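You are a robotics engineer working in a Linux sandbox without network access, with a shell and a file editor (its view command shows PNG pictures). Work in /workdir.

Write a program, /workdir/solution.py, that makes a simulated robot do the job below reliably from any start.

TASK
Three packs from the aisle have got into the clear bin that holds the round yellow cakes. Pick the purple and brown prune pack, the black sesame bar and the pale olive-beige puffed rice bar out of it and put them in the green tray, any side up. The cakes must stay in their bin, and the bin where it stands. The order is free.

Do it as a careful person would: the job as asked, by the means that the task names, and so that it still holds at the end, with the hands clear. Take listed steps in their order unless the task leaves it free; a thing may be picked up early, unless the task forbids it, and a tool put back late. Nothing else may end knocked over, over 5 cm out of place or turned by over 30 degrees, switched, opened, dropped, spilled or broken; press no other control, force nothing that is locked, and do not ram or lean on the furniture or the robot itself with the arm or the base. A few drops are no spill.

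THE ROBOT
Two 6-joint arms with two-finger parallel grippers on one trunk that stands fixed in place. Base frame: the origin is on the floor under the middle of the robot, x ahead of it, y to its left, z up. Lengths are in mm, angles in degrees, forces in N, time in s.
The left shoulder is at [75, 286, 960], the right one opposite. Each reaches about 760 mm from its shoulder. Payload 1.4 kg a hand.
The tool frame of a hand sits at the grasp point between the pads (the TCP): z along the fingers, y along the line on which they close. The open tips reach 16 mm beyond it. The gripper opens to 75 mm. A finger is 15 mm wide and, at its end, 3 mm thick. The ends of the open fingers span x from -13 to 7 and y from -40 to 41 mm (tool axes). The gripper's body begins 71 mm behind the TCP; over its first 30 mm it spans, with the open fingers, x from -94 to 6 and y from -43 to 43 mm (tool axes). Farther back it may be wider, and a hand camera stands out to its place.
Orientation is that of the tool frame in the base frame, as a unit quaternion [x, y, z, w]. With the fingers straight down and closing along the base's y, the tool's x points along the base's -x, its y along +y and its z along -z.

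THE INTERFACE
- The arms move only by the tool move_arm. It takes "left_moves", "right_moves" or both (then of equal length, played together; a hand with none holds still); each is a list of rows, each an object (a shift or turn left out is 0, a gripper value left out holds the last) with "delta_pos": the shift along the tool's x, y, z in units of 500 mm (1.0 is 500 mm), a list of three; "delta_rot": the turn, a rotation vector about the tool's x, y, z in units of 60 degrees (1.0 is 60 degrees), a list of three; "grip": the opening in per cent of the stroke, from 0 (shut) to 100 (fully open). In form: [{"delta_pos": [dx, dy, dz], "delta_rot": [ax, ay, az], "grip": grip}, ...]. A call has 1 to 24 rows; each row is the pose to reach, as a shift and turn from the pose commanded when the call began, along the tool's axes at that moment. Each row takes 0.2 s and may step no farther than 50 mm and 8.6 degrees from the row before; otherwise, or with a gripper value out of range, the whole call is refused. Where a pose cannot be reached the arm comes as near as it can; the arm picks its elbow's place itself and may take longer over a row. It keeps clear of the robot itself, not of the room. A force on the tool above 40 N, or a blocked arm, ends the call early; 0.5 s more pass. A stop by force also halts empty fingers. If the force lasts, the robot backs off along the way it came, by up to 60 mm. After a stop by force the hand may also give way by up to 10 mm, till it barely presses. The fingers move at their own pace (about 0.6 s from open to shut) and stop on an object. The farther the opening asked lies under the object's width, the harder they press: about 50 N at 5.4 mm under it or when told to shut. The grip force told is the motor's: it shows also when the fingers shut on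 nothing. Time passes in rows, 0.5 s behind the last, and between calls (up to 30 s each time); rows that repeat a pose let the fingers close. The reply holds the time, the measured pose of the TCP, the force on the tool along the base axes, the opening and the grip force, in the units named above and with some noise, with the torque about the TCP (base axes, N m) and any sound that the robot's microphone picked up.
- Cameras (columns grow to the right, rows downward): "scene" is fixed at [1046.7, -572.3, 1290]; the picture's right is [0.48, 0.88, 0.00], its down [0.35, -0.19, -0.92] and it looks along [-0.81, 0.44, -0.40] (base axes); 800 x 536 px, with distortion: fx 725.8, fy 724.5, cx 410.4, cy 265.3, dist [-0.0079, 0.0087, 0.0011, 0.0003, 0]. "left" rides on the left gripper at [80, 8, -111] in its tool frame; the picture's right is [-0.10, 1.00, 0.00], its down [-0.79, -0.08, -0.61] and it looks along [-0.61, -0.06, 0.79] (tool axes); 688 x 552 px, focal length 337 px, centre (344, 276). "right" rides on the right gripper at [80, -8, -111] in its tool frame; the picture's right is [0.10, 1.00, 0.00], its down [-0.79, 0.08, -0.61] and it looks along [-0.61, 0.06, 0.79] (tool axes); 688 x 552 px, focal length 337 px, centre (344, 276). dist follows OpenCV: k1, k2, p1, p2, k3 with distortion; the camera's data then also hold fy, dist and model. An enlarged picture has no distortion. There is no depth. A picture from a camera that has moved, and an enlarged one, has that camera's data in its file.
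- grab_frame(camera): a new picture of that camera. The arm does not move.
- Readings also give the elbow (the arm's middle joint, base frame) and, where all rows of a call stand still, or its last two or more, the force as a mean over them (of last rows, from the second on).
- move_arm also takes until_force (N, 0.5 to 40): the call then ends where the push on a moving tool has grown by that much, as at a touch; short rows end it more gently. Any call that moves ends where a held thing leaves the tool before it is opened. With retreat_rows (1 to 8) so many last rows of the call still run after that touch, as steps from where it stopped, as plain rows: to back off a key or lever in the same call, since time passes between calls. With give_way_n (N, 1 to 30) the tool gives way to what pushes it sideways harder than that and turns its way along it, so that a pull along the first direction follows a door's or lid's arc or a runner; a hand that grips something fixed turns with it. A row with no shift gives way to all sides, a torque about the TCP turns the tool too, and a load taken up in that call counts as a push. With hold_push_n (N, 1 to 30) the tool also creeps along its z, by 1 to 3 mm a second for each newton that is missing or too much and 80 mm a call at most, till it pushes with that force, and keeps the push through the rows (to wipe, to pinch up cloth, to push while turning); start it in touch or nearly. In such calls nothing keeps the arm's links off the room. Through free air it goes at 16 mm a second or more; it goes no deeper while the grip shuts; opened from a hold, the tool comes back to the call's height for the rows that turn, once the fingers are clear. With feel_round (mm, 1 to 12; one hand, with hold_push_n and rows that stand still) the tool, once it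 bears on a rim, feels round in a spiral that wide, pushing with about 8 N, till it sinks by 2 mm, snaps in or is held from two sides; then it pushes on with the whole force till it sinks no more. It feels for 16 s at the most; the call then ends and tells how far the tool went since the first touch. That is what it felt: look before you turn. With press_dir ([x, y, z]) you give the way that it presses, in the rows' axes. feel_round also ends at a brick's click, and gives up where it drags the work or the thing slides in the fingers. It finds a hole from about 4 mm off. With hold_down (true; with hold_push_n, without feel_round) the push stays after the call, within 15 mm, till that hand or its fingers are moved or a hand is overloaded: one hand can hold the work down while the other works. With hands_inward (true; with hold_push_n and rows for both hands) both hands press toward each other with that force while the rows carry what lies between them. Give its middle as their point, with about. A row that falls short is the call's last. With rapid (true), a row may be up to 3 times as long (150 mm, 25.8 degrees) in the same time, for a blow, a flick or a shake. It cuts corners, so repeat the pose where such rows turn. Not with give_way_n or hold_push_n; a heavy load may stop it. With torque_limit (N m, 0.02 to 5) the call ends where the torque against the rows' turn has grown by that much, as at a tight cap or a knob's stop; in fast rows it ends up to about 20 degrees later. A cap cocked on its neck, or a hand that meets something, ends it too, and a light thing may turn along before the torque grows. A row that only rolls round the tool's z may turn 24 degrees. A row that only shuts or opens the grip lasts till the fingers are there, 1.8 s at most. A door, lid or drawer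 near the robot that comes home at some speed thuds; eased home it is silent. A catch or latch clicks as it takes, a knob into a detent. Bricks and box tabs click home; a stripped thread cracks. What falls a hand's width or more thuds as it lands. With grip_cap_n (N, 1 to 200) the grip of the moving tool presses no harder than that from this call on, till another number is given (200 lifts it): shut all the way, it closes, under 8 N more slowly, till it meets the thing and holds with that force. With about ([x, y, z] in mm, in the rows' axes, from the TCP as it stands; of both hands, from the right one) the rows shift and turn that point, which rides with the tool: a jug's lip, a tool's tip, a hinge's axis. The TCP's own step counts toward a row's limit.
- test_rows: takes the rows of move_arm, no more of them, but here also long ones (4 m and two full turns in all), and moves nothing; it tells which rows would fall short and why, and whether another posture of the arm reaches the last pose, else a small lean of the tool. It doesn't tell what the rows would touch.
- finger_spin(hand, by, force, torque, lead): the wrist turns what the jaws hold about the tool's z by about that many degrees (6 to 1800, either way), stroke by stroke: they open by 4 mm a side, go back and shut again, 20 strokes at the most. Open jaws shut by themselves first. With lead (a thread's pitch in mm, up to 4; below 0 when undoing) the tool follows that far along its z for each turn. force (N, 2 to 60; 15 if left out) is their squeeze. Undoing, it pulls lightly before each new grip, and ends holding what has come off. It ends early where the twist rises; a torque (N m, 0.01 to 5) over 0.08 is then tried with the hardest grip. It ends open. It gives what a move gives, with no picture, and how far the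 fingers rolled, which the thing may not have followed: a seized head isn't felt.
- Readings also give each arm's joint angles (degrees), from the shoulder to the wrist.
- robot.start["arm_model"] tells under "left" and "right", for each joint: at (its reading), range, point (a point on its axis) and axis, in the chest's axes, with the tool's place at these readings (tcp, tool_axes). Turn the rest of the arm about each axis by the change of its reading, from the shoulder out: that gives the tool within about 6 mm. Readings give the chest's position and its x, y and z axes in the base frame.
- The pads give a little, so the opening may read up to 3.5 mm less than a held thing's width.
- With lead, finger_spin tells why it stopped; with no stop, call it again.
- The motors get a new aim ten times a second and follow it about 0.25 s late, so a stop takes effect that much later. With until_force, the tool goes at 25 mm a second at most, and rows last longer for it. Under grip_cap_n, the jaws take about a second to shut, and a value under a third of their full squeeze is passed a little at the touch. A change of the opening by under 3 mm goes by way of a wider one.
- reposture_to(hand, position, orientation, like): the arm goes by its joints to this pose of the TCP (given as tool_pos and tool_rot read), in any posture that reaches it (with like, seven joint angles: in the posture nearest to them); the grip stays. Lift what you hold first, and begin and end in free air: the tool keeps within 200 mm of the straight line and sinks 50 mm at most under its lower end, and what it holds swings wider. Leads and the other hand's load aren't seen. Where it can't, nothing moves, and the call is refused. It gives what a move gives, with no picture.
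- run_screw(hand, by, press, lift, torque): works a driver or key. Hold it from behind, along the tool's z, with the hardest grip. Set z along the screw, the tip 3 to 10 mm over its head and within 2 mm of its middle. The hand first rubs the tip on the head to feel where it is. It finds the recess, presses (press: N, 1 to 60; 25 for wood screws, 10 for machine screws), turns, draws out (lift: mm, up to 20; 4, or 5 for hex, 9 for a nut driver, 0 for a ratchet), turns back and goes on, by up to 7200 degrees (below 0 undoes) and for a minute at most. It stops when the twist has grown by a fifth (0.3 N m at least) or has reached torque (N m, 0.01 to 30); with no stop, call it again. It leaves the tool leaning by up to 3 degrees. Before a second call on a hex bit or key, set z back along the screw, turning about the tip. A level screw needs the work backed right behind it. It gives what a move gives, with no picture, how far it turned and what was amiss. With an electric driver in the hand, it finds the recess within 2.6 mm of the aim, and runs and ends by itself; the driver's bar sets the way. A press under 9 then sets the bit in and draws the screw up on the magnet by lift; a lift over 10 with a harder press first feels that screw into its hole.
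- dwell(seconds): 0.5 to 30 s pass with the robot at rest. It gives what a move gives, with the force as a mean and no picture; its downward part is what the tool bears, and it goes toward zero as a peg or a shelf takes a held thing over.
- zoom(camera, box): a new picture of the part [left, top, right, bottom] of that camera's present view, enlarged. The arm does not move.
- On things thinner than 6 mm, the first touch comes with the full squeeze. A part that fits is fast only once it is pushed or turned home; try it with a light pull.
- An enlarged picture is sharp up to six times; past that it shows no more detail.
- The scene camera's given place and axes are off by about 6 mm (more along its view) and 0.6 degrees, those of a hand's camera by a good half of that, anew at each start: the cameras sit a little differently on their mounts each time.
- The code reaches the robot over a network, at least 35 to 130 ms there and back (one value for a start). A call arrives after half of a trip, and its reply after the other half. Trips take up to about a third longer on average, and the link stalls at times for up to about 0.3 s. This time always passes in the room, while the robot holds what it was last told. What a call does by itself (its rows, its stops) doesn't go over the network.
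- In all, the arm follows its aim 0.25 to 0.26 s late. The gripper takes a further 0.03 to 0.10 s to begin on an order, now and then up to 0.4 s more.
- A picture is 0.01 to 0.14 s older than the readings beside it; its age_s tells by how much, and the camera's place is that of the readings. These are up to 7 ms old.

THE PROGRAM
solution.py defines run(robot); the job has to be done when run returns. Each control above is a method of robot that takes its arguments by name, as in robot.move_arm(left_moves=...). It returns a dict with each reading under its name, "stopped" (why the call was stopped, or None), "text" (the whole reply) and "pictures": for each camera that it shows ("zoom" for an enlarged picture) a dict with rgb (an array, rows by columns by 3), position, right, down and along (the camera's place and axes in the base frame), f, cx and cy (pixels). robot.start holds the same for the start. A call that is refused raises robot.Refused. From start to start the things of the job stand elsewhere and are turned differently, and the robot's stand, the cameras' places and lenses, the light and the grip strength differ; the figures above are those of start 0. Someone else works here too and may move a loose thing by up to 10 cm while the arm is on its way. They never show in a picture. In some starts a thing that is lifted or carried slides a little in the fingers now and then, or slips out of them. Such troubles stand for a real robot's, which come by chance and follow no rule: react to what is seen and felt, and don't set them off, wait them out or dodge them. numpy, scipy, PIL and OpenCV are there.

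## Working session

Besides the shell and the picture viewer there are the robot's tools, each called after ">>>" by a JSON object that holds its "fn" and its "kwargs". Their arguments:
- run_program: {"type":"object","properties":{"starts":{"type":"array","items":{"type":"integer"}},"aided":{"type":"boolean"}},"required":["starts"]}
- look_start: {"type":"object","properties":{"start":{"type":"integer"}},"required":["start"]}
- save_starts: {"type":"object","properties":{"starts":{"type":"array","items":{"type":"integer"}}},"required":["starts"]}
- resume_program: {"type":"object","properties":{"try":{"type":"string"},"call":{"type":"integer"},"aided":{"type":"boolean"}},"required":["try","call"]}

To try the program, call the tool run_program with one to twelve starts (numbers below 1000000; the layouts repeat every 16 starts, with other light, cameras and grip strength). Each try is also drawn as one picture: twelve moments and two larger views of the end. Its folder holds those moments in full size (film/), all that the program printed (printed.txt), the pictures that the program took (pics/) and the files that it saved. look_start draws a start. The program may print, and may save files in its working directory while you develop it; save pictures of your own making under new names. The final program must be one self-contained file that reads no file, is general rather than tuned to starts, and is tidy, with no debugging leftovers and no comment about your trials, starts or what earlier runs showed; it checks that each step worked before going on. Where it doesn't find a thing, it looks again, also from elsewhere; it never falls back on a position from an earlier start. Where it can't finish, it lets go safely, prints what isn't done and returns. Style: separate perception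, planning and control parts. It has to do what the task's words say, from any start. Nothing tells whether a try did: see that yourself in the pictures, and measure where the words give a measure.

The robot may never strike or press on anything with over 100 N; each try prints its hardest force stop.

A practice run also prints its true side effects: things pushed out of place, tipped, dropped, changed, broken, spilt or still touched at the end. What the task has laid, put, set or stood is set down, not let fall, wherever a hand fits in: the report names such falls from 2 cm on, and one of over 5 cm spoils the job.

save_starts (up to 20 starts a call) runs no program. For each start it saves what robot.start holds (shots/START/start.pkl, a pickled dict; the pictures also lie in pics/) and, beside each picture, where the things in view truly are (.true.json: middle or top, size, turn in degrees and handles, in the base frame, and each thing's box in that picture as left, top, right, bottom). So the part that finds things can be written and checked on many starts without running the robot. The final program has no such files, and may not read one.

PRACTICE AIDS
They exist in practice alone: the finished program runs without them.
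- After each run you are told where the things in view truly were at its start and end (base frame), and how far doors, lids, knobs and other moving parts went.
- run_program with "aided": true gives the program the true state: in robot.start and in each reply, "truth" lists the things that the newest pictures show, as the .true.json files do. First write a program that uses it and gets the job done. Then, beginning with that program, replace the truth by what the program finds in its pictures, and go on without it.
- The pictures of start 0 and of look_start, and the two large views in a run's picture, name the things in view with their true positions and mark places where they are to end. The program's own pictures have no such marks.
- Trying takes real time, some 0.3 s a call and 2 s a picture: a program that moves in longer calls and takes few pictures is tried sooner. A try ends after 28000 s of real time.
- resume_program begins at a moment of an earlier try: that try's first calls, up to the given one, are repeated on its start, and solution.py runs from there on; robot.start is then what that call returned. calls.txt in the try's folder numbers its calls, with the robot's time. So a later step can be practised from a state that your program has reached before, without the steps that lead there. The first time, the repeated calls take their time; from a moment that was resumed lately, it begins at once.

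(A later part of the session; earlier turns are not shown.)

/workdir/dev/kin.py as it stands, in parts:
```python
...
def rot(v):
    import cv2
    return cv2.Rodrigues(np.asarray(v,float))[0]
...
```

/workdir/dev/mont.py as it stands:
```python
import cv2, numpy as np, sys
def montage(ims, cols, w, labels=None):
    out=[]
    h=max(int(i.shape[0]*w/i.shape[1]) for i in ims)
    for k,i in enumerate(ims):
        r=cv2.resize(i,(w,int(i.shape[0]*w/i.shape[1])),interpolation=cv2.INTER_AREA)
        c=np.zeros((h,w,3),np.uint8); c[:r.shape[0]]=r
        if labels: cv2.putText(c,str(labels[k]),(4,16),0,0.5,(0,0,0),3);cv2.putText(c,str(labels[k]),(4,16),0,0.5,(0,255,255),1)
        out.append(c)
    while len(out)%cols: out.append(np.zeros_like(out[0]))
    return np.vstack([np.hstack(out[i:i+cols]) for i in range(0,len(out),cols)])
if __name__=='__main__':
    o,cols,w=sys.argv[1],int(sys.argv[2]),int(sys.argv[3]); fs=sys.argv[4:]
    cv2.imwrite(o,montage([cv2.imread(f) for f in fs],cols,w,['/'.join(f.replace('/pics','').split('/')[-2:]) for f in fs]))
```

>>> {"fn": "run_program", "kwargs": {"starts": [0,14], "aided": true}}

```text
start 0: the program ran to its end; ended at 31 s after 37 calls; force stops 0; side effects: none; picture: runs/003_start0/film.png
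truly, at the start (base frame, mm): prune pack middle [565.0, -210.0, 815.0], turned -90.0 degrees; returns tray middle [456.0, 112.0, 815.0], turned 76.0 degrees; sesame bar middle [569.0, -106.0, 814.0], turned -90.0 degrees; puffed rice bar middle [465.0, -115.0, 818.0], turned -90.0 degrees; egg cake pack middle [460.0, -220.0, 819.0], turned 0.0 degrees; egg yolk cake bin middle [549.0, -160.0, 862.0], turned -90.0 degrees
truly, at the end (base frame, mm): prune pack middle [564.0, -208.0, 815.0], turned -91.0 degrees; returns tray middle [456.0, 112.0, 815.0], turned 76.0 degrees; sesame bar middle [569.0, -104.0, 814.0], turned -91.0 degrees; puffed rice bar middle [465.0, -112.0, 818.0], turned -91.0 degrees; egg yolk cake bin middle [548.0, -157.0, 862.0], turned -91.0 degrees; egg cake pack middle [459.0, -217.0, 819.0], turned 0.0 degrees; ginger biscuit pack middle [689.0, 34.0, 834.0], turned -91.0 degrees; ginger biscuit pack middle [706.0, 139.0, 878.0], turned -88.0 degrees; ginger biscuit pack middle [691.0, 140.0, 833.0], turned -91.0 degrees; egg cake pack middle [660.0, -128.0, 819.0], turned -91.0 degrees; ginger biscuit pack middle [735.0, 33.0, 834.0], turned -91.0 degrees; ginger biscuit pack middle [754.0, 32.0, 880.0], turned -91.0 degrees; ginger biscuit pack middle [739.0, 139.0, 836.0], turned -91.0 degrees; top left bench drawer middle [586.0, 150.0, 657.0], slid to 0.0 (shut 0.0, open 400.0); matcha wafer pack middle [690.0, 275.0, 831.0], turned -89.0 degrees; ginger biscuit pack middle [782.0, 32.0, 837.0], turned -91.0 degrees
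truly, parts that move: top left bench drawer slides from 0 (shut) to 400 (open) mm: 0 at the start, 0 to 0 on the way, 0 at the end
left go [ 300.  330. 1010.] err [ 1.4 -0.4 -0.8] [0.5 0.3 0. ] q [-5.7  3.8 94.1 82.5 90.5 -5.6] f [4.7 0.8 2.8] None 2.4 75.0 0.1
right go [ 420. -170. 1020.] err [-2.5  0.   1.1] [ 0.1 -0.1  0.3] q [19.7 24.5 64.4 79.2 91.8  9.2] f [2.8 1.4 1.2] None 5.6 75.1 0.1
right go [ 420. -170. 1020.] err [-2.1  0.   0.8] [ 0.2 -0.1  0.2] q [19.7 24.6 64.3 79.2 91.8  9.4] f [1.4 1.  1.3] None 7.1 0.1 37.3
right go [ 489. -140. 1030.] err [-0.2  0.8 -5.7] [-0.7  0.9  0.2] q [ 7.7 19.9 81.2 56.9 68.3 97.3] f [5.4 0.6 2.4] None 10.4 74.7 0.1
right go [ 465. -135.  958.] err [-1.6 -0.6  3.3] [ 0.3 -0.4  0.2] q [ 11.3  26.7  79.9  66.   75.9 101.4] f [-7.8 -2.  -2.4] None 11.7 74.7 0.1
right go [ 465. -125.  878.] err [ 2.7 -2.3  5.4] [-0.2 -0.7 -0. ] q [ 12.2  34.2  86.1  55.8  75.7 102.6] f [ 0.9 -0.2  3.5] None 13.0 74.7 0.0
right go [ 465. -135.  968.] err [-1.3  2.1 -6.7] [0.2 0.8 0.2] q [ 11.6  28.   77.9  67.9  75.8 101.7] f [-1.2  1.5 -3.8] None 14.3 74.7 0.2
right go [ 559. -126.  954.] err [-2.5  3.   3.6] [ 0.2 -0.1  0.3] q [ 11.2  40.9  60.1  61.4  77.8 100.8] f [-11.5  -0.5  -2.2] None 15.5 74.7 0.0
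right go [ 569. -116.  874.] err [-0.2 -0.1  3.6] [-0.4 -1.   0.2] q [ 11.5  54.   53.5  61.9  77.3 101.4] f [-5.  -1.8 -0.5] None 16.8 74.7 0.0
right go [ 559. -126.  964.] err [-0.9  2.6 -2.7] [0.3 0.7 0.1] q [ 11.2  39.7  61.6  59.7  78.1 100.9] f [4.6 0.9 2.1] None 18.1 74.7 0.0
UNREACH [ 489. -180. 1030.] [ 31.8 115.    5.   85.  124.8 -50.4] 427.7205478885271
right go [ 545. -190.  965.] err [-0.1  0.   1.4] [ 0.6 -0.4 -0.4] q [ 24.2  45.7  50.2  71.5 111.5 -65.1] f [-3.7 -2.2  0. ] None 24.1 74.7 0.1
right go [ 560. -200.  875.] err [-2.5  1.   3.4] [-0.4 -0.3 -0.1] q [ 22.1  55.1  52.1  65.5 109.6 -67.1] f [-10.6  -5.4   0. ] None 25.4 74.7 0.2
right go [ 545. -190.  965.] err [ -1.1  -0.2 -11.2] [-0.2  1.2  0.1] q [ 24.2  47.   50.6  71.5 111.5 -65.5] f [-6.  -5.  -3.9] None 26.7 74.7 0.1
right go [ 386.    42.  1000.1] err [ 1.5 -1.4 -5.9] [-0.8  0.2 -0.2] q [35.2 23.1 82.1 45.6 71.5 60.2] f [6.1 3.2 2.5] None 31.3 74.7 0.0

start 14: the program ran to its end; ended at 29 s after 36 calls; force stops 0; side effects: none; picture: runs/003_start14/film.png
truly, at the start (base frame, mm): prune pack middle [515.0, -210.0, 815.0], turned -90.0 degrees; returns tray middle [447.0, 142.0, 815.0], turned -36.0 degrees; sesame bar middle [519.0, -106.0, 814.0], turned -90.0 degrees; puffed rice bar middle [415.0, -115.0, 818.0], turned -90.0 degrees; egg cake pack middle [410.0, -220.0, 819.0], turned 0.0 degrees; egg yolk cake bin middle [499.0, -160.0, 862.0], turned -90.0 degrees; egg cake pack middle [610.0, -130.0, 819.0], turned -90.0 degrees; bayberry sachet middle [666.0, -351.0, 880.0], turned 61.0 degrees; bayberry sachet middle [689.0, -334.0, 897.0], turned -92.0 degrees; bayberry sachet middle [663.0, -366.0, 846.0], turned -149.0 degrees; bayberry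 sachet middle [669.0, -348.0, 813.0], turned 68.0 degrees; ginger biscuit pack middle [639.0, 34.0, 834.0], turned -91.0 degrees; bayberry sachet middle [640.0, -462.0, 849.0], turned 173.0 degrees; ginger biscuit pack middle [656.0, 139.0, 878.0], turned -88.0 degrees; ginger biscuit pack middle [641.0, 140.0, 833.0], turned -91.0 degrees; bayberry sachet middle [724.0, -350.0, 905.0], turned -74.0 degrees
truly, at the end (base frame, mm): prune pack middle [515.0, -210.0, 815.0], turned -90.0 degrees; returns tray middle [447.0, 142.0, 815.0], turned -36.0 degrees; sesame bar middle [519.0, -106.0, 814.0], turned -90.0 degrees; puffed rice bar middle [415.0, -115.0, 818.0], turned -90.0 degrees; egg yolk cake bin middle [499.0, -160.0, 862.0], turned -90.0 degrees; egg cake pack middle [410.0, -220.0, 819.0], turned 0.0 degrees; egg cake pack middle [610.0, -130.0, 819.0], turned -90.0 degrees; bayberry sachet middle [666.0, -351.0, 880.0], turned 61.0 degrees; bayberry sachet middle [689.0, -334.0, 897.0], turned -92.0 degrees; bayberry sachet middle [663.0, -366.0, 846.0], turned -149.0 degrees; bayberry sachet middle [669.0, -348.0, 813.0], turned 68.0 degrees; bayberry sachet middle [724.0, -350.0, 905.0], turned -74.0 degrees; ginger biscuit pack middle [639.0, 34.0, 834.0], turned -91.0 degrees; ginger biscuit pack middle [704.0, 32.0, 880.0], turned -91.0 degrees; ginger biscuit pack middle [685.0, 33.0, 834.0], turned -91.0 degrees; bayberry sachet middle [640.0, -462.0, 849.0], turned 173.0 degrees
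left go [ 300.  330. 1010.] err [ 0.3  0.  -0.6] [0.2 0.  0.2] q [-5.9  3.3 94.5 82.2 90.2 -5.7] f [-1.2 -1.5 -1.1] None 2.3 75.2 0.0
right go [ 420. -170. 1020.] err [-1.2 -0.2  1.2] [ 0.2  0.3 -0.3] q [19.5 25.1 63.4 79.9 91.7  9.7] f [-7.8 -3.4 -5.6] None 3.7 74.7 0.1
right go [ 420. -170. 1020.] err [-0.1 -0.   1. ] [ 0.2  0.2 -0.1] q [19.5 25.3 63.2 79.8 91.8  9.5] f [-3.4 -0.3 -1.9] None 5.4 0.1 40.3
right go [ 439. -140. 1030.] err [ 0.4  0.8 -3.2] [-0.4  0.5  0.5] q [ 8.6  8.6 95.3 53.4 68.3 98.3] f [5.8 0.2 1.8] None 8.8 75.0 0.1
right go [ 415. -135.  958.] err [-1.2  0.1  0.2] [ 0.3 -0.3  0. ] q [ 13.   15.8  95.7  60.9  76.1 103.4] f [-6.9 -0.8 -2.2] None 10.6 75.0 0.0
right go [ 415. -125.  878.] err [ 0.6 -2.1  4.2] [-0.2 -0.8 -0. ] q [ 13.9  23.6 102.7  49.3  75.8 104.3] f [-3.2 -0.6  1. ] None 12.0 75.0 0.1
right go [ 415. -135.  968.] err [-3.5  2.4 -5.2] [-0.   1.1 -0.1] q [ 13.4  16.4  93.6  63.6  76.1 103.9] f [-0.1  1.2 -2. ] None 13.5 75.0 0.1
right go [ 509. -126.  954.] err [-4.6  2.4  1.6] [0.1 0.4 0.1] q [ 12.5  27.7  81.2  53.5  78.4 102.4] f [-3.3 -0.3  1.6] None 14.7 75.0 0.1
right go [ 519. -116.  874.] err [-2.2 -2.3  5.5] [-0.4 -0.5  0.1] q [ 12.5  40.   77.8  51.6  77.3 102.6] f [-9.2 -1.4 -0.9] None 16.1 75.0 0.1
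right go [ 509. -126.  964.] err [0.7 2.8 0.4] [0.1 0.3 0. ] q [ 12.6  27.1  80.8  52.6  78.9 102.3] f [-0.4 -0.1  0.5] None 17.8 75.0 0.0
right go [ 439. -180. 1030.] err [-0.7  0.3 -3.4] [ 0.3  0.3 -0.4] q [ 35.4  27.3  70.5  78.  124.1 -49.9] f [-1.1 -0.9 -1.9] None 24.0 75.0 0.1
right go [ 495. -190.  965.] err [-1.4 -0.3  0.5] [-0.4 -0.2 -0.4] q [ 27.2  33.1  71.4  64.7 112.8 -62. ] f [-4.5 -2.1  0. ] None 25.4 75.0 0.1
right go [ 510. -200.  875.] err [1.3 0.3 5.9] [ 0.1 -0.9 -0.2] q [ 24.2  42.3  74.3  56.  109.7 -65. ] f [-7.1 -2.3  1. ] None 26.9 75.0 0.0
right go [ 495. -190.  965.] err [ 0.7 -2.4 -8.8] [0.  1.3 0. ] q [ 26.5  34.1  71.6  64.2 111.8 -63. ] f [-3.2 -1.9 -3.4] None 28.4 75.0 0.1
UNREACH [ 377.   72. 1000.] [ 37.  115.    5.   85.   66.9  56.4] 454.4302838436139
```

```bash
cd /workdir; python3 dev/mont.py /tmp/m.jpg 3 660 $(ls runs/003_start0/pics/*_right.png | tail -n +2 | grep -v 027_); python3 dev/mont.py /tmp/m2.jpg 3 660 $(ls runs/003_start14/pics/*_scene.png | tail -n +2|head -9); ls runs/003_start0/pics/*.png | xargs -n1 basename | tr '\n' ' '
```

```text
000_left.png 000_right.png 000_scene.png 004_right.png 005_scene.png 007_right.png 009_right.png 010_scene.png 012_right.png 013_scene.png 015_right.png 016_scene.png 019_right.png 020_scene.png 022_right.png 023_scene.png 025_right.png 026_scene.png 030_right.png 031_scene.png 033_right.png 034_scene.png 039_right.png 040_scene.png 
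```

View /tmp/m.jpg

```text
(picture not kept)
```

View /tmp/m2.jpg

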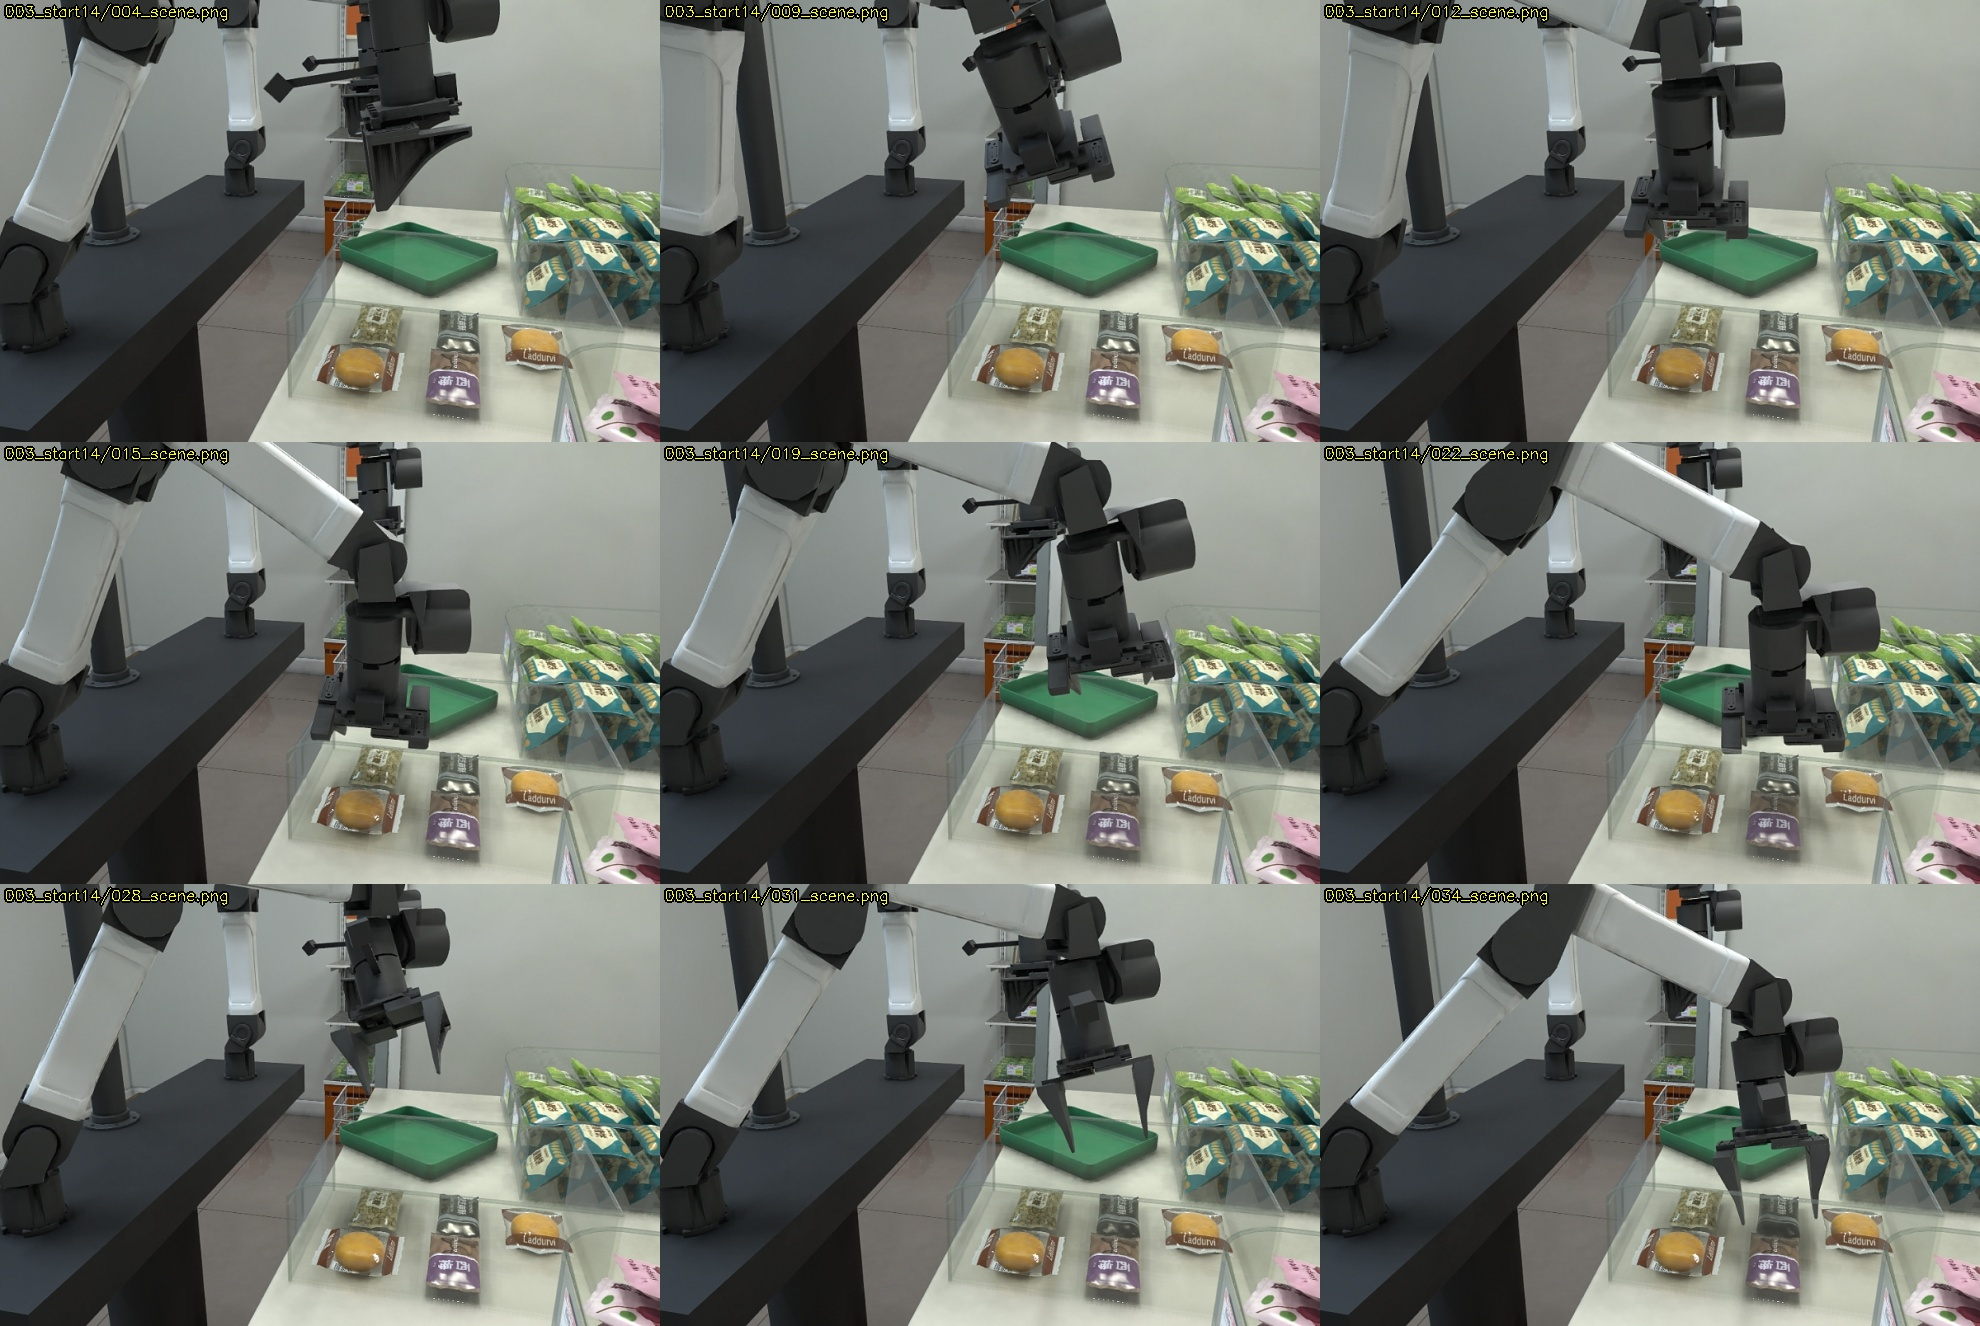

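```bash
cd /workdir; cat > /tmp/t.py <<'E'
import sys; sys.path.insert(0,'dev')
from kin import *
from mont import montage
import pickle,cv2
np.set_printoptions(precision=1,suppress=True,linewidth=200)
L=pickle.load(open('runs/003_start0/log.pkl','rb'))
ims=[]
for tag,r,rd in L:
    T={o['name']:o for o in r['truth']}
    print(tag,T.get('egg yolk cake bin',{}).get('centre'),T.get('prune pack'))
    if tag in('c_right','e2_right','d_right','a_right'):
        im=r['pictures']['right']['rgb'][...,::-1].copy()
        for o in r['truth']:
            if 'box' in o and o['name'][:3] in('pru','ses','puf','egg','ret'): cv2.rectangle(im,o['box'][:2],o['box'][2:],(255,0,255))
        ims.append(im)
cv2.imwrite('/tmp/m.jpg',montage(ims,2,688))
E
python3 /tmp/t.py | cut -c1-220; ls runs/003_start0/pics | head -20
```

```text
a_right [549.0, -160.0, 862.0] {'name': 'prune pack', 'centre': [565.0, -210.0, 815.0], 'size': [104.0, 56.0, 22.0], 'yaw': -90.0, 'tilt': 0, 'foot_top_z': [804.0, 826.0]}
a_scene [549.0, -160.0, 862.0] {'name': 'prune pack', 'centre': [565.0, -210.0, 815.0], 'size': [104.0, 56.0, 22.0], 'yaw': -90.0, 'tilt': 0, 'foot_top_z': [804.0, 826.0]}
a0_right [549.0, -160.0, 862.0] {'name': 'prune pack', 'centre': [565.0, -210.0, 815.0], 'size': [104.0, 56.0, 22.0], 'yaw': -90.0, 'tilt': 0, 'foot_top_z': [804.0, 826.0]}
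c_right [549.0, -160.0, 862.0] {'name': 'prune pack', 'centre': [565.0, -210.0, 815.0], 'size': [104.0, 56.0, 22.0], 'yaw': -90.0, 'tilt': 0, 'foot_top_z': [804.0, 826.0]}
c_scene [549.0, -160.0, 862.0] {'name': 'prune pack', 'centre': [565.0, -210.0, 815.0], 'size': [104.0, 56.0, 22.0], 'yaw': -90.0, 'tilt': 0, 'foot_top_z': [804.0, 826.0]}
d_right [549.0, -160.0, 862.0] {'name': 'prune pack', 'centre': [565.0, -210.0, 815.0], 'size': [104.0, 56.0, 22.0], 'yaw': -90.0, 'tilt': 0, 'foot_top_z': [804.0, 826.0]}
d_scene [549.0, -160.0, 862.0] {'name': 'prune pack', 'centre': [565.0, -210.0, 815.0], 'size': [104.0, 56.0, 22.0], 'yaw': -90.0, 'tilt': 0, 'foot_top_z': [804.0, 826.0]}
e_right [549.0, -160.0, 862.0] {'name': 'prune pack', 'centre': [565.0, -210.0, 815.0], 'size': [104.0, 56.0, 22.0], 'yaw': -90.0, 'tilt': 0, 'foot_top_z': [804.0, 826.0]}
e_scene [549.0, -160.0, 862.0] {'name': 'prune pack', 'centre': [565.0, -210.0, 815.0], 'size': [104.0, 56.0, 22.0], 'yaw': -90.0, 'tilt': 0, 'foot_top_z': [804.0, 826.0]}
d2_right [549.0, -160.0, 862.0] {'name': 'prune pack', 'centre': [565.0, -210.0, 815.0], 'size': [104.0, 56.0, 22.0], 'yaw': -90.0, 'tilt': 0, 'foot_top_z': [804.0, 826.0]}
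d2_scene [549.0, -160.0, 862.0] {'name': 'prune pack', 'centre': [565.0, -210.0, 815.0], 'size': [104.0, 56.0, 22.0], 'yaw': -90.0, 'tilt': 0, 'foot_top_z': [804.0, 826.0]}
e2_right [549.0, -160.0, 862.0] {'name': 'prune pack', 'centre': [565.0, -210.0, 815.0], 'size': [104.0, 56.0, 22.0], 'yaw': -90.0, 'tilt': 0, 'foot_top_z': [804.0, 826.0]}
e2_scene [549.0, -160.0, 862.0] {'name': 'prune pack', 'centre': [565.0, -210.0, 815.0], 'size': [104.0, 56.0, 22.0], 'yaw': -90.0, 'tilt': 0, 'foot_top_z': [804.0, 826.0]}
c2_right [549.0, -160.0, 862.0] {'name': 'prune pack', 'centre': [565.0, -210.0, 815.0], 'size': [104.0, 56.0, 22.0], 'yaw': -90.0, 'tilt': 0, 'foot_top_z': [804.0, 826.0]}
c2_scene [549.0, -160.0, 862.0] {'name': 'prune pack', 'centre': [565.0, -210.0, 815.0], 'size': [104.0, 56.0, 22.0], 'yaw': -90.0, 'tilt': 0, 'foot_top_z': [804.0, 826.0]}
f_right [549.0, -160.0, 862.0] {'name': 'prune pack', 'centre': [565.0, -210.0, 815.0], 'size': [104.0, 56.0, 22.0], 'yaw': -90.0, 'tilt': 0, 'foot_top_z': [804.0, 826.0]}
f_scene [549.0, -160.0, 862.0] {'name': 'prune pack', 'centre': [565.0, -210.0, 815.0], 'size': [104.0, 56.0, 22.0], 'yaw': -90.0, 'tilt': 0, 'foot_top_z': [804.0, 826.0]}
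g_right [549.0, -160.0, 862.0] {'name': 'prune pack', 'centre': [565.0, -210.0, 815.0], 'size': [104.0, 56.0, 22.0], 'yaw': -90.0, 'tilt': 0, 'foot_top_z': [804.0, 826.0]}
g_scene [549.0, -160.0, 862.0] {'name': 'prune pack', 'centre': [565.0, -210.0, 815.0], 'size': [104.0, 56.0, 22.0], 'yaw': -90.0, 'tilt': 0, 'foot_top_z': [804.0, 826.0]}
t_right [548.0, -157.0, 862.0] {'name': 'prune pack', 'centre': [564.0, -208.0, 815.0], 'size': [104.0, 56.0, 22.0], 'yaw': -91.0, 'tilt': 0, 'foot_top_z': [804.0, 826.0]}
t_scene [548.0, -157.0, 862.0] {'name': 'prune pack', 'centre': [564.0, -208.0, 815.0], 'size': [104.0, 56.0, 22.0], 'yaw': -91.0, 'tilt': 0, 'foot_top_z': [804.0, 826.0]}
000_left.json
000_left.png
000_right.json
000_right.png
000_scene.json
000_scene.png
004_right.json
004_right.png
005_scene.json
005_scene.png
007_right.json
007_right.png
009_right.json
009_right.png
010_scene.json
010_scene.png
012_right.json
012_right.png
013_scene.json
013_scene.png
```

View /tmp/m.jpg

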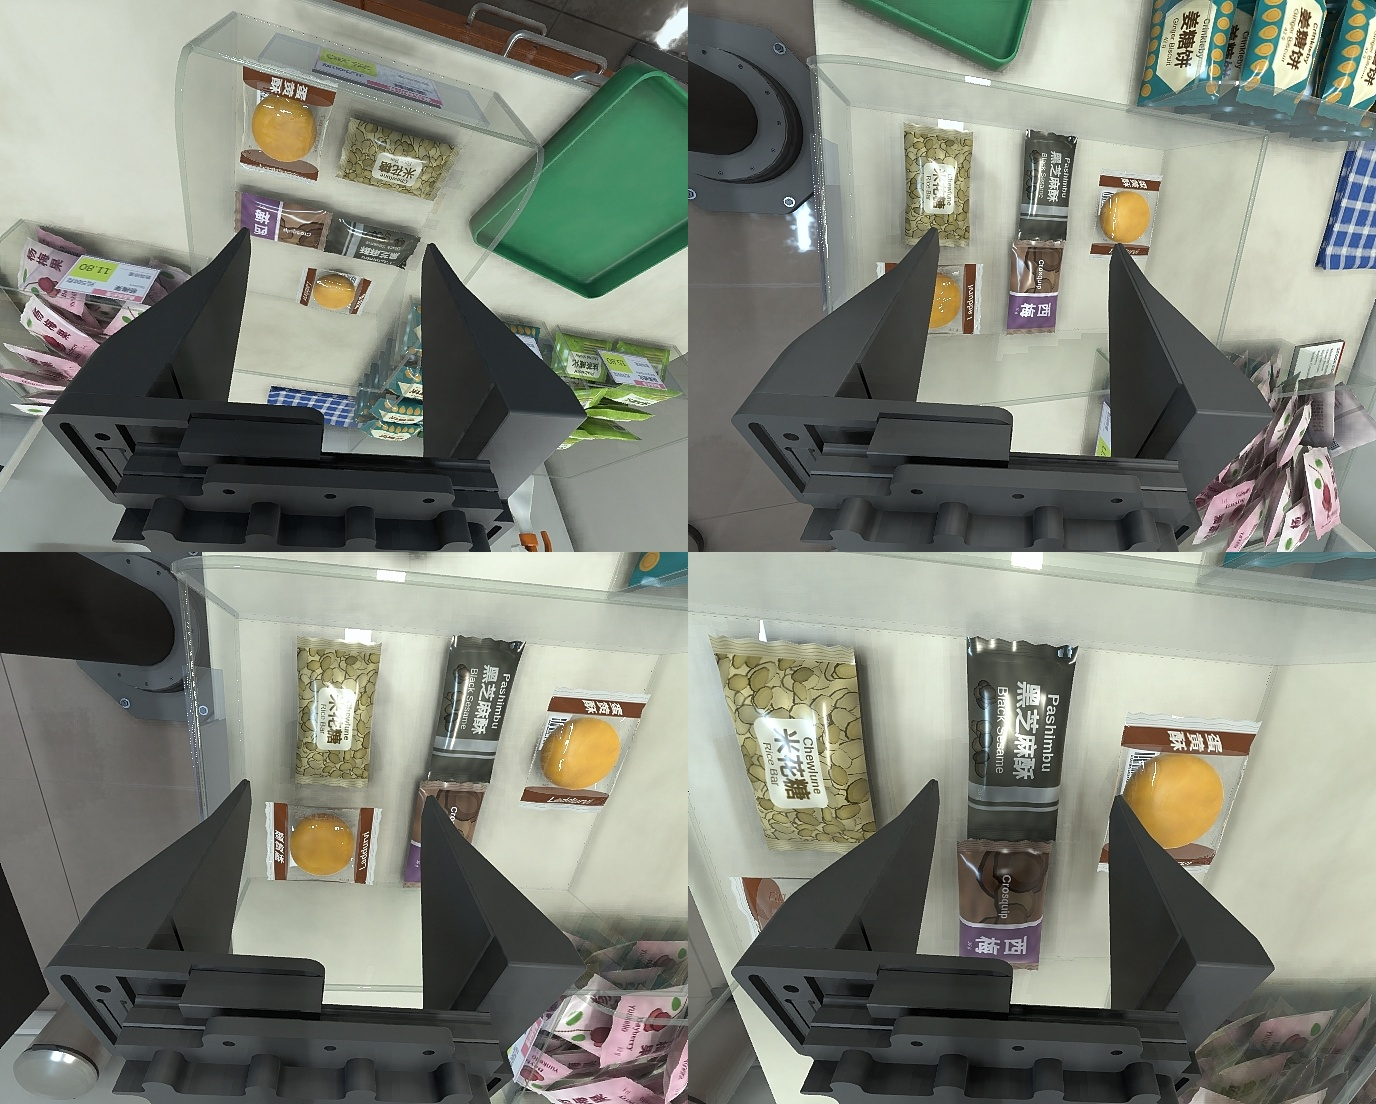

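```bash
cd /workdir; cat > dev/ba.py <<'E'
import sys; sys.path.insert(0,'/workdir/dev')
from kin import *
import pickle,cv2,itertools
from scipy.optimize import least_squares
from scipy.sparse import lil_matrix
np.set_printoptions(precision=1,suppress=True,linewidth=200)
def handmask():
    m=np.full((552,688),255,np.uint8)
    cv2.fillPoly(m,[np.array([[250,215],[262,240],[240,395],[330,400],[335,445],[412,445],[412,240],[435,232],[520,325],[565,350],[600,420],[520,552],[100,552],[30,420],[80,340],[200,262]])],0)
    return m
def camR(p): return Rot.from_matrix(np.array([p['right'],p['down'],p['along']]).T).as_matrix()
def tracks(views):
    sift=cv2.SIFT_create(1500,contrastThreshold=0.02);F=[]
    for p in views:
        k,d=sift.detectAndCompute(cv2.cvtColor(p['rgb'],cv2.COLOR_RGB2GRAY),handmask());F.append((np.array([x.pt for x in k]),d))
    par={}
    def find(x):
        while par.setdefault(x,x)!=x:x=par[x]
        return x
    bf=cv2.BFMatcher()
    for i,j in itertools.combinations(range(len(views)),2):
        m=[a for a,b in bf.knnMatch(F[i][1],F[j][1],k=2) if a.distance<0.7*b.distance]
        if len(m)<12:continue
        A=F[i][0][[a.queryIdx for a in m]];B=F[j][0][[a.trainIdx for a in m]]
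        K=np.array([[336.6,0,344],[0,336.6,276],[0,0,1]])
        E,inl=cv2.findEssentialMat(A,B,K,cv2.RANSAC,0.999,1.0)
        if inl.sum()<12:continue
        for a,b,o in zip(A,B,inl.ravel()):
            if o: par[find((i,*a))]=find((j,*b))
    T={}
    for x in list(par):T.setdefault(find(x),[]).append(x)
    return [t for t in T.values() if len({x[0] for x in t})==len(t) and len(t)>=3]
def ba(views,rds):
    T=tracks(views);n=len(views)
    C=np.array([p['position'] for p in views]);R=np.array([camR(p) for p in views]);tcp=np.array([r['right_tool_pos'] for r in rds])
    X=[];T2=[]
    for t in T:
        A=np.zeros((3,3));b=np.zeros(3)
        for i,u,v in t:
            d=R[i]@[(u-344)/336.6,(v-276)/336.6,1];d/=np.linalg.norm(d);P=np.eye(3)-np.outer(d,d);A+=P;b+=P@C[i]
        x=np.linalg.solve(A+1e-9*np.eye(3),b)
        if 740<x[2]<960 and np.linalg.eigvalsh(A)[0]>0.01: X.append(x);T2.append(t)
    X=np.array(X);ob=np.array([(k,*o) for k,t in enumerate(T2) for o in t]);ki=ob[:,0].astype(int);vi=ob[:,1].astype(int)
    def poses(z):
        d=z[:6*n].reshape(n,6);dR=Rot.from_rotvec(np.radians(d[:,3:])).as_matrix()
        return tcp+d[:,:3]+np.einsum('nij,nj->ni',dR,C-tcp),dR@R
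    def f(z):
        c,r=poses(z);x=z[6*n:].reshape(-1,3)
        y=np.einsum('nji,nj->ni',r[vi],x[ki]-c[vi])
        return np.r_[((y[:,:2]/y[:,2:]*336.6+[343.5,275.5]-ob[:,2:])/0.4).ravel(),(z[:6*n].reshape(n,6)/[10,10,10,8,8,8]).ravel()]
    z=np.r_[np.zeros(6*n),X.ravel()]
    S=lil_matrix((len(f(z)),len(z)),dtype=int)
    for m,(k,v) in enumerate(zip(ki,vi)): S[2*m:2*m+2,6*v:6*v+6]=1;S[2*m:2*m+2,6*n+3*k:6*n+3*k+3]=1
    for m in range(6*n):S[2*len(ki)+m,m]=1
    from scipy.optimize._numdiff import approx_derivative,group_columns
    import scipy.sparse as sp, scipy.sparse.linalg as sl
    G=group_columns(S)
    for it in range(30):
        r=f(z);J=approx_derivative(f,z,method='2-point',abs_step=1e-4,sparsity=(S,G))
        w=1/(1+(r/max(2,60*0.7**it))**2);w[-6*n:]=1
        H=(J.T@sp.diags(w)@J+1e-5*sp.eye(len(z))).tocsc();z=z-sl.spsolve(H,J.T@(w*r))
    print('pts',len(X),'median px',np.median(np.abs(f(z)[:-6*n]))*.4,np.bincount(vi,minlength=n))
    return z[:6*n].reshape(n,6),poses(z),z[6*n:].reshape(-1,3)
if __name__=='__main__':
  for run in sys.argv[1:]:
    L=[l for l in pickle.load(open(f'runs/{run}/log.pkl','rb')) if l[0].endswith('right')]
    V=[l[1]['pictures']['right'] for l in L]
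    d,(c,r),X=ba(V,[l[2] for l in L])
    for l,x in zip(L,d): print(l[0],x, 'tool-frame rot',Rot.from_quat(l[2]['right_tool_rot']).inv().apply(x[3:]))
    pickle.dump((c,r,X),open(f'/tmp/{run}.ba','wb'))
    for o in L[2][1]['truth']:
        if o['name'][:3] in('pru','ses','puf') or 'cake pack' in o['name']:
            s=(np.abs(X[:,:2]-o['centre'][:2])<[20,30]).all(1); print(o['name'],o['foot_top_z'],s.sum(),np.percentile(X[s,2],[10,50,90]) if s.any() else '')
E
python3 dev/ba.py 003_start0 003_start14
```

```text
pts 114 median px 0.09860309039395077 [14 16 55 65 54 84 62 87  6  9  0]
a_right [-4.7 -0.1  0.2 -1.2 -0.8 -1.2] tool-frame rot [ 1.6 -0.5  0.9]
a0_right [-5.   0.3  0.5 -1.3 -0.9 -1.1] tool-frame rot [ 1.6 -0.6  0.8]
c_right [-4.9 -1.5 -2.   0.2 -0.2 -0.4] tool-frame rot [-0.3  0.   0.3]
d_right [-1.6 -6.5 -0.1 -0.1 -0.8 -0.8] tool-frame rot [-0.9 -0.2  0.6]
e_right [ 3.7 -6.2  3.9 -0.  -0.8 -0.7] tool-frame rot [-0.9 -0.   0.5]
d2_right [-4.7 -3.1  5.7  0.3 -0.6 -0.4] tool-frame rot [-0.7  0.2  0.3]
e2_right [ 0.9 -5.2  9.5  0.2 -0.6 -0.6] tool-frame rot [-0.7  0.2  0.4]
c2_right [-4.3 -3.5  4.8  0.2 -0.5 -0.4] tool-frame rot [-0.7  0.1  0.3]
f_right [ 27.8  27.5 -26.8  -3.4  20.9 -12.3] tool-frame rot [-22.8   7.7   4.8]
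g_right [-7.2 -1.6  4.4  0.8 -8.8 -0. ] tool-frame rot [ 8.4 -0.8  2.5]
t_right [0. 0. 0. 0. 0. 0.] tool-frame rot [0. 0. 0.]
prune pack [804.0, 826.0] 12 [843.9 846.6 847.1]
sesame bar [804.0, 825.0] 26 [841.3 847.8 848.5]
puffed rice bar [804.0, 832.0] 22 [844.6 847.  848.4]
egg cake pack [804.0, 834.0] 0 
egg cake pack [804.0, 834.0] 1 [844.4 844.4 844.4]
pts 279 median px 0.10693668485203034 [119 113 111 152 131 143 111  70  60  39  55]
a_right [-0.4 -1.8  0.1  0.2  0.3 -0.3] tool-frame rot [-0.2  0.3  0.3]
a0_right [-0.6 -1.3 -0.2  0.1  0.3 -0.2] tool-frame rot [-0.1  0.3  0.2]
c_right [-6.   3.1 -5.8 -0.6 -1.3 -0.4] tool-frame rot [-1.3 -0.7 -0.4]
d_right [-3.2  3.4 -0.4  0.4 -0.7 -0.4] tool-frame rot [-0.8  0.4  0.3]
e_right [ 0.2  3.2  2.4  0.6 -0.6 -0.4] tool-frame rot [-0.7  0.6  0.2]
d2_right [-4.8 -2.7 -0.2 -0.2 -0.6 -0.1] tool-frame rot [-0.6 -0.2 -0.1]
e2_right [-1.7 -4.1  3.6  0.3 -0.6 -0.1] tool-frame rot [-0.6  0.3  0. ]
c2_right [ 5.   1.3 -0.5 -0.8  3.1 -0.9] tool-frame rot [-3.   1.1 -0.8]
f_right [ 3.6 -0.2 -0.  -0.   2.4 -0.1] tool-frame rot [-2.3  0.  -0.5]
g_right [ 4.1  1.   1.8  0.6  2.1 -0. ] tool-frame rot [-2.1 -0.5 -0.4]
t_right [ 3.8 -2.  -0.7  0.2  2.4 -0.3] tool-frame rot [-2.4 -0.1 -0.3]
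prune pack [804.0, 826.0] 27 [826.3 831.8 833.7]
sesame bar [804.0, 825.0] 57 [824.6 832.4 833.4]
puffed rice bar [804.0, 832.0] 56 [830.1 834.4 837.2]
egg cake pack [804.0, 834.0] 0 
egg cake pack [804.0, 834.0] 6 [820.5 837.1 841.4]
```

```bash
cd /workdir; cat > /tmp/t.py <<'E'
import sys; sys.path.insert(0,'dev')
from ba import *
from mont import montage
ims=[]
for run in ('003_start0','003_start14'):
  L=pickle.load(open(f'runs/{run}/log.pkl','rb'))
  for tag,r,rd in L:
    if tag in('c_right','e2_right','f_right'):
        p=r['pictures']['right'];im=p['rgb'][...,::-1].copy();R=camR(p)
        def proj(X):
            y=(X-p['position'])@R;return y[:,:2]/y[:,2:]*p['f']+[343.5,275.5]
        for o in r['truth']:
            if o['name'][:3] in('pru','ses','puf','egg','ret'):
              for z in ([0] if o['name'][-3:] not in('bin','ray') else [-.5,.5]):
                X=(np.array([[1,1,0],[1,-1,0],[-1,-1,0],[-1,1,0]])/2+[0,0,z])*o['size']@rot([0,0,np.radians(o['yaw'])]).T+o['centre']
                if ((X-p['position'])@R)[:,2].min()>5: cv2.polylines(im,[(proj(X)*16).astype(np.int32)],True,(255,0,255),1,cv2.LINE_AA,4)
        ims.append(im[:420])
cv2.imwrite('/tmp/m.jpg',montage(ims,3,660))
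E
python3 /tmp/t.py
```

```text
(no output)
```

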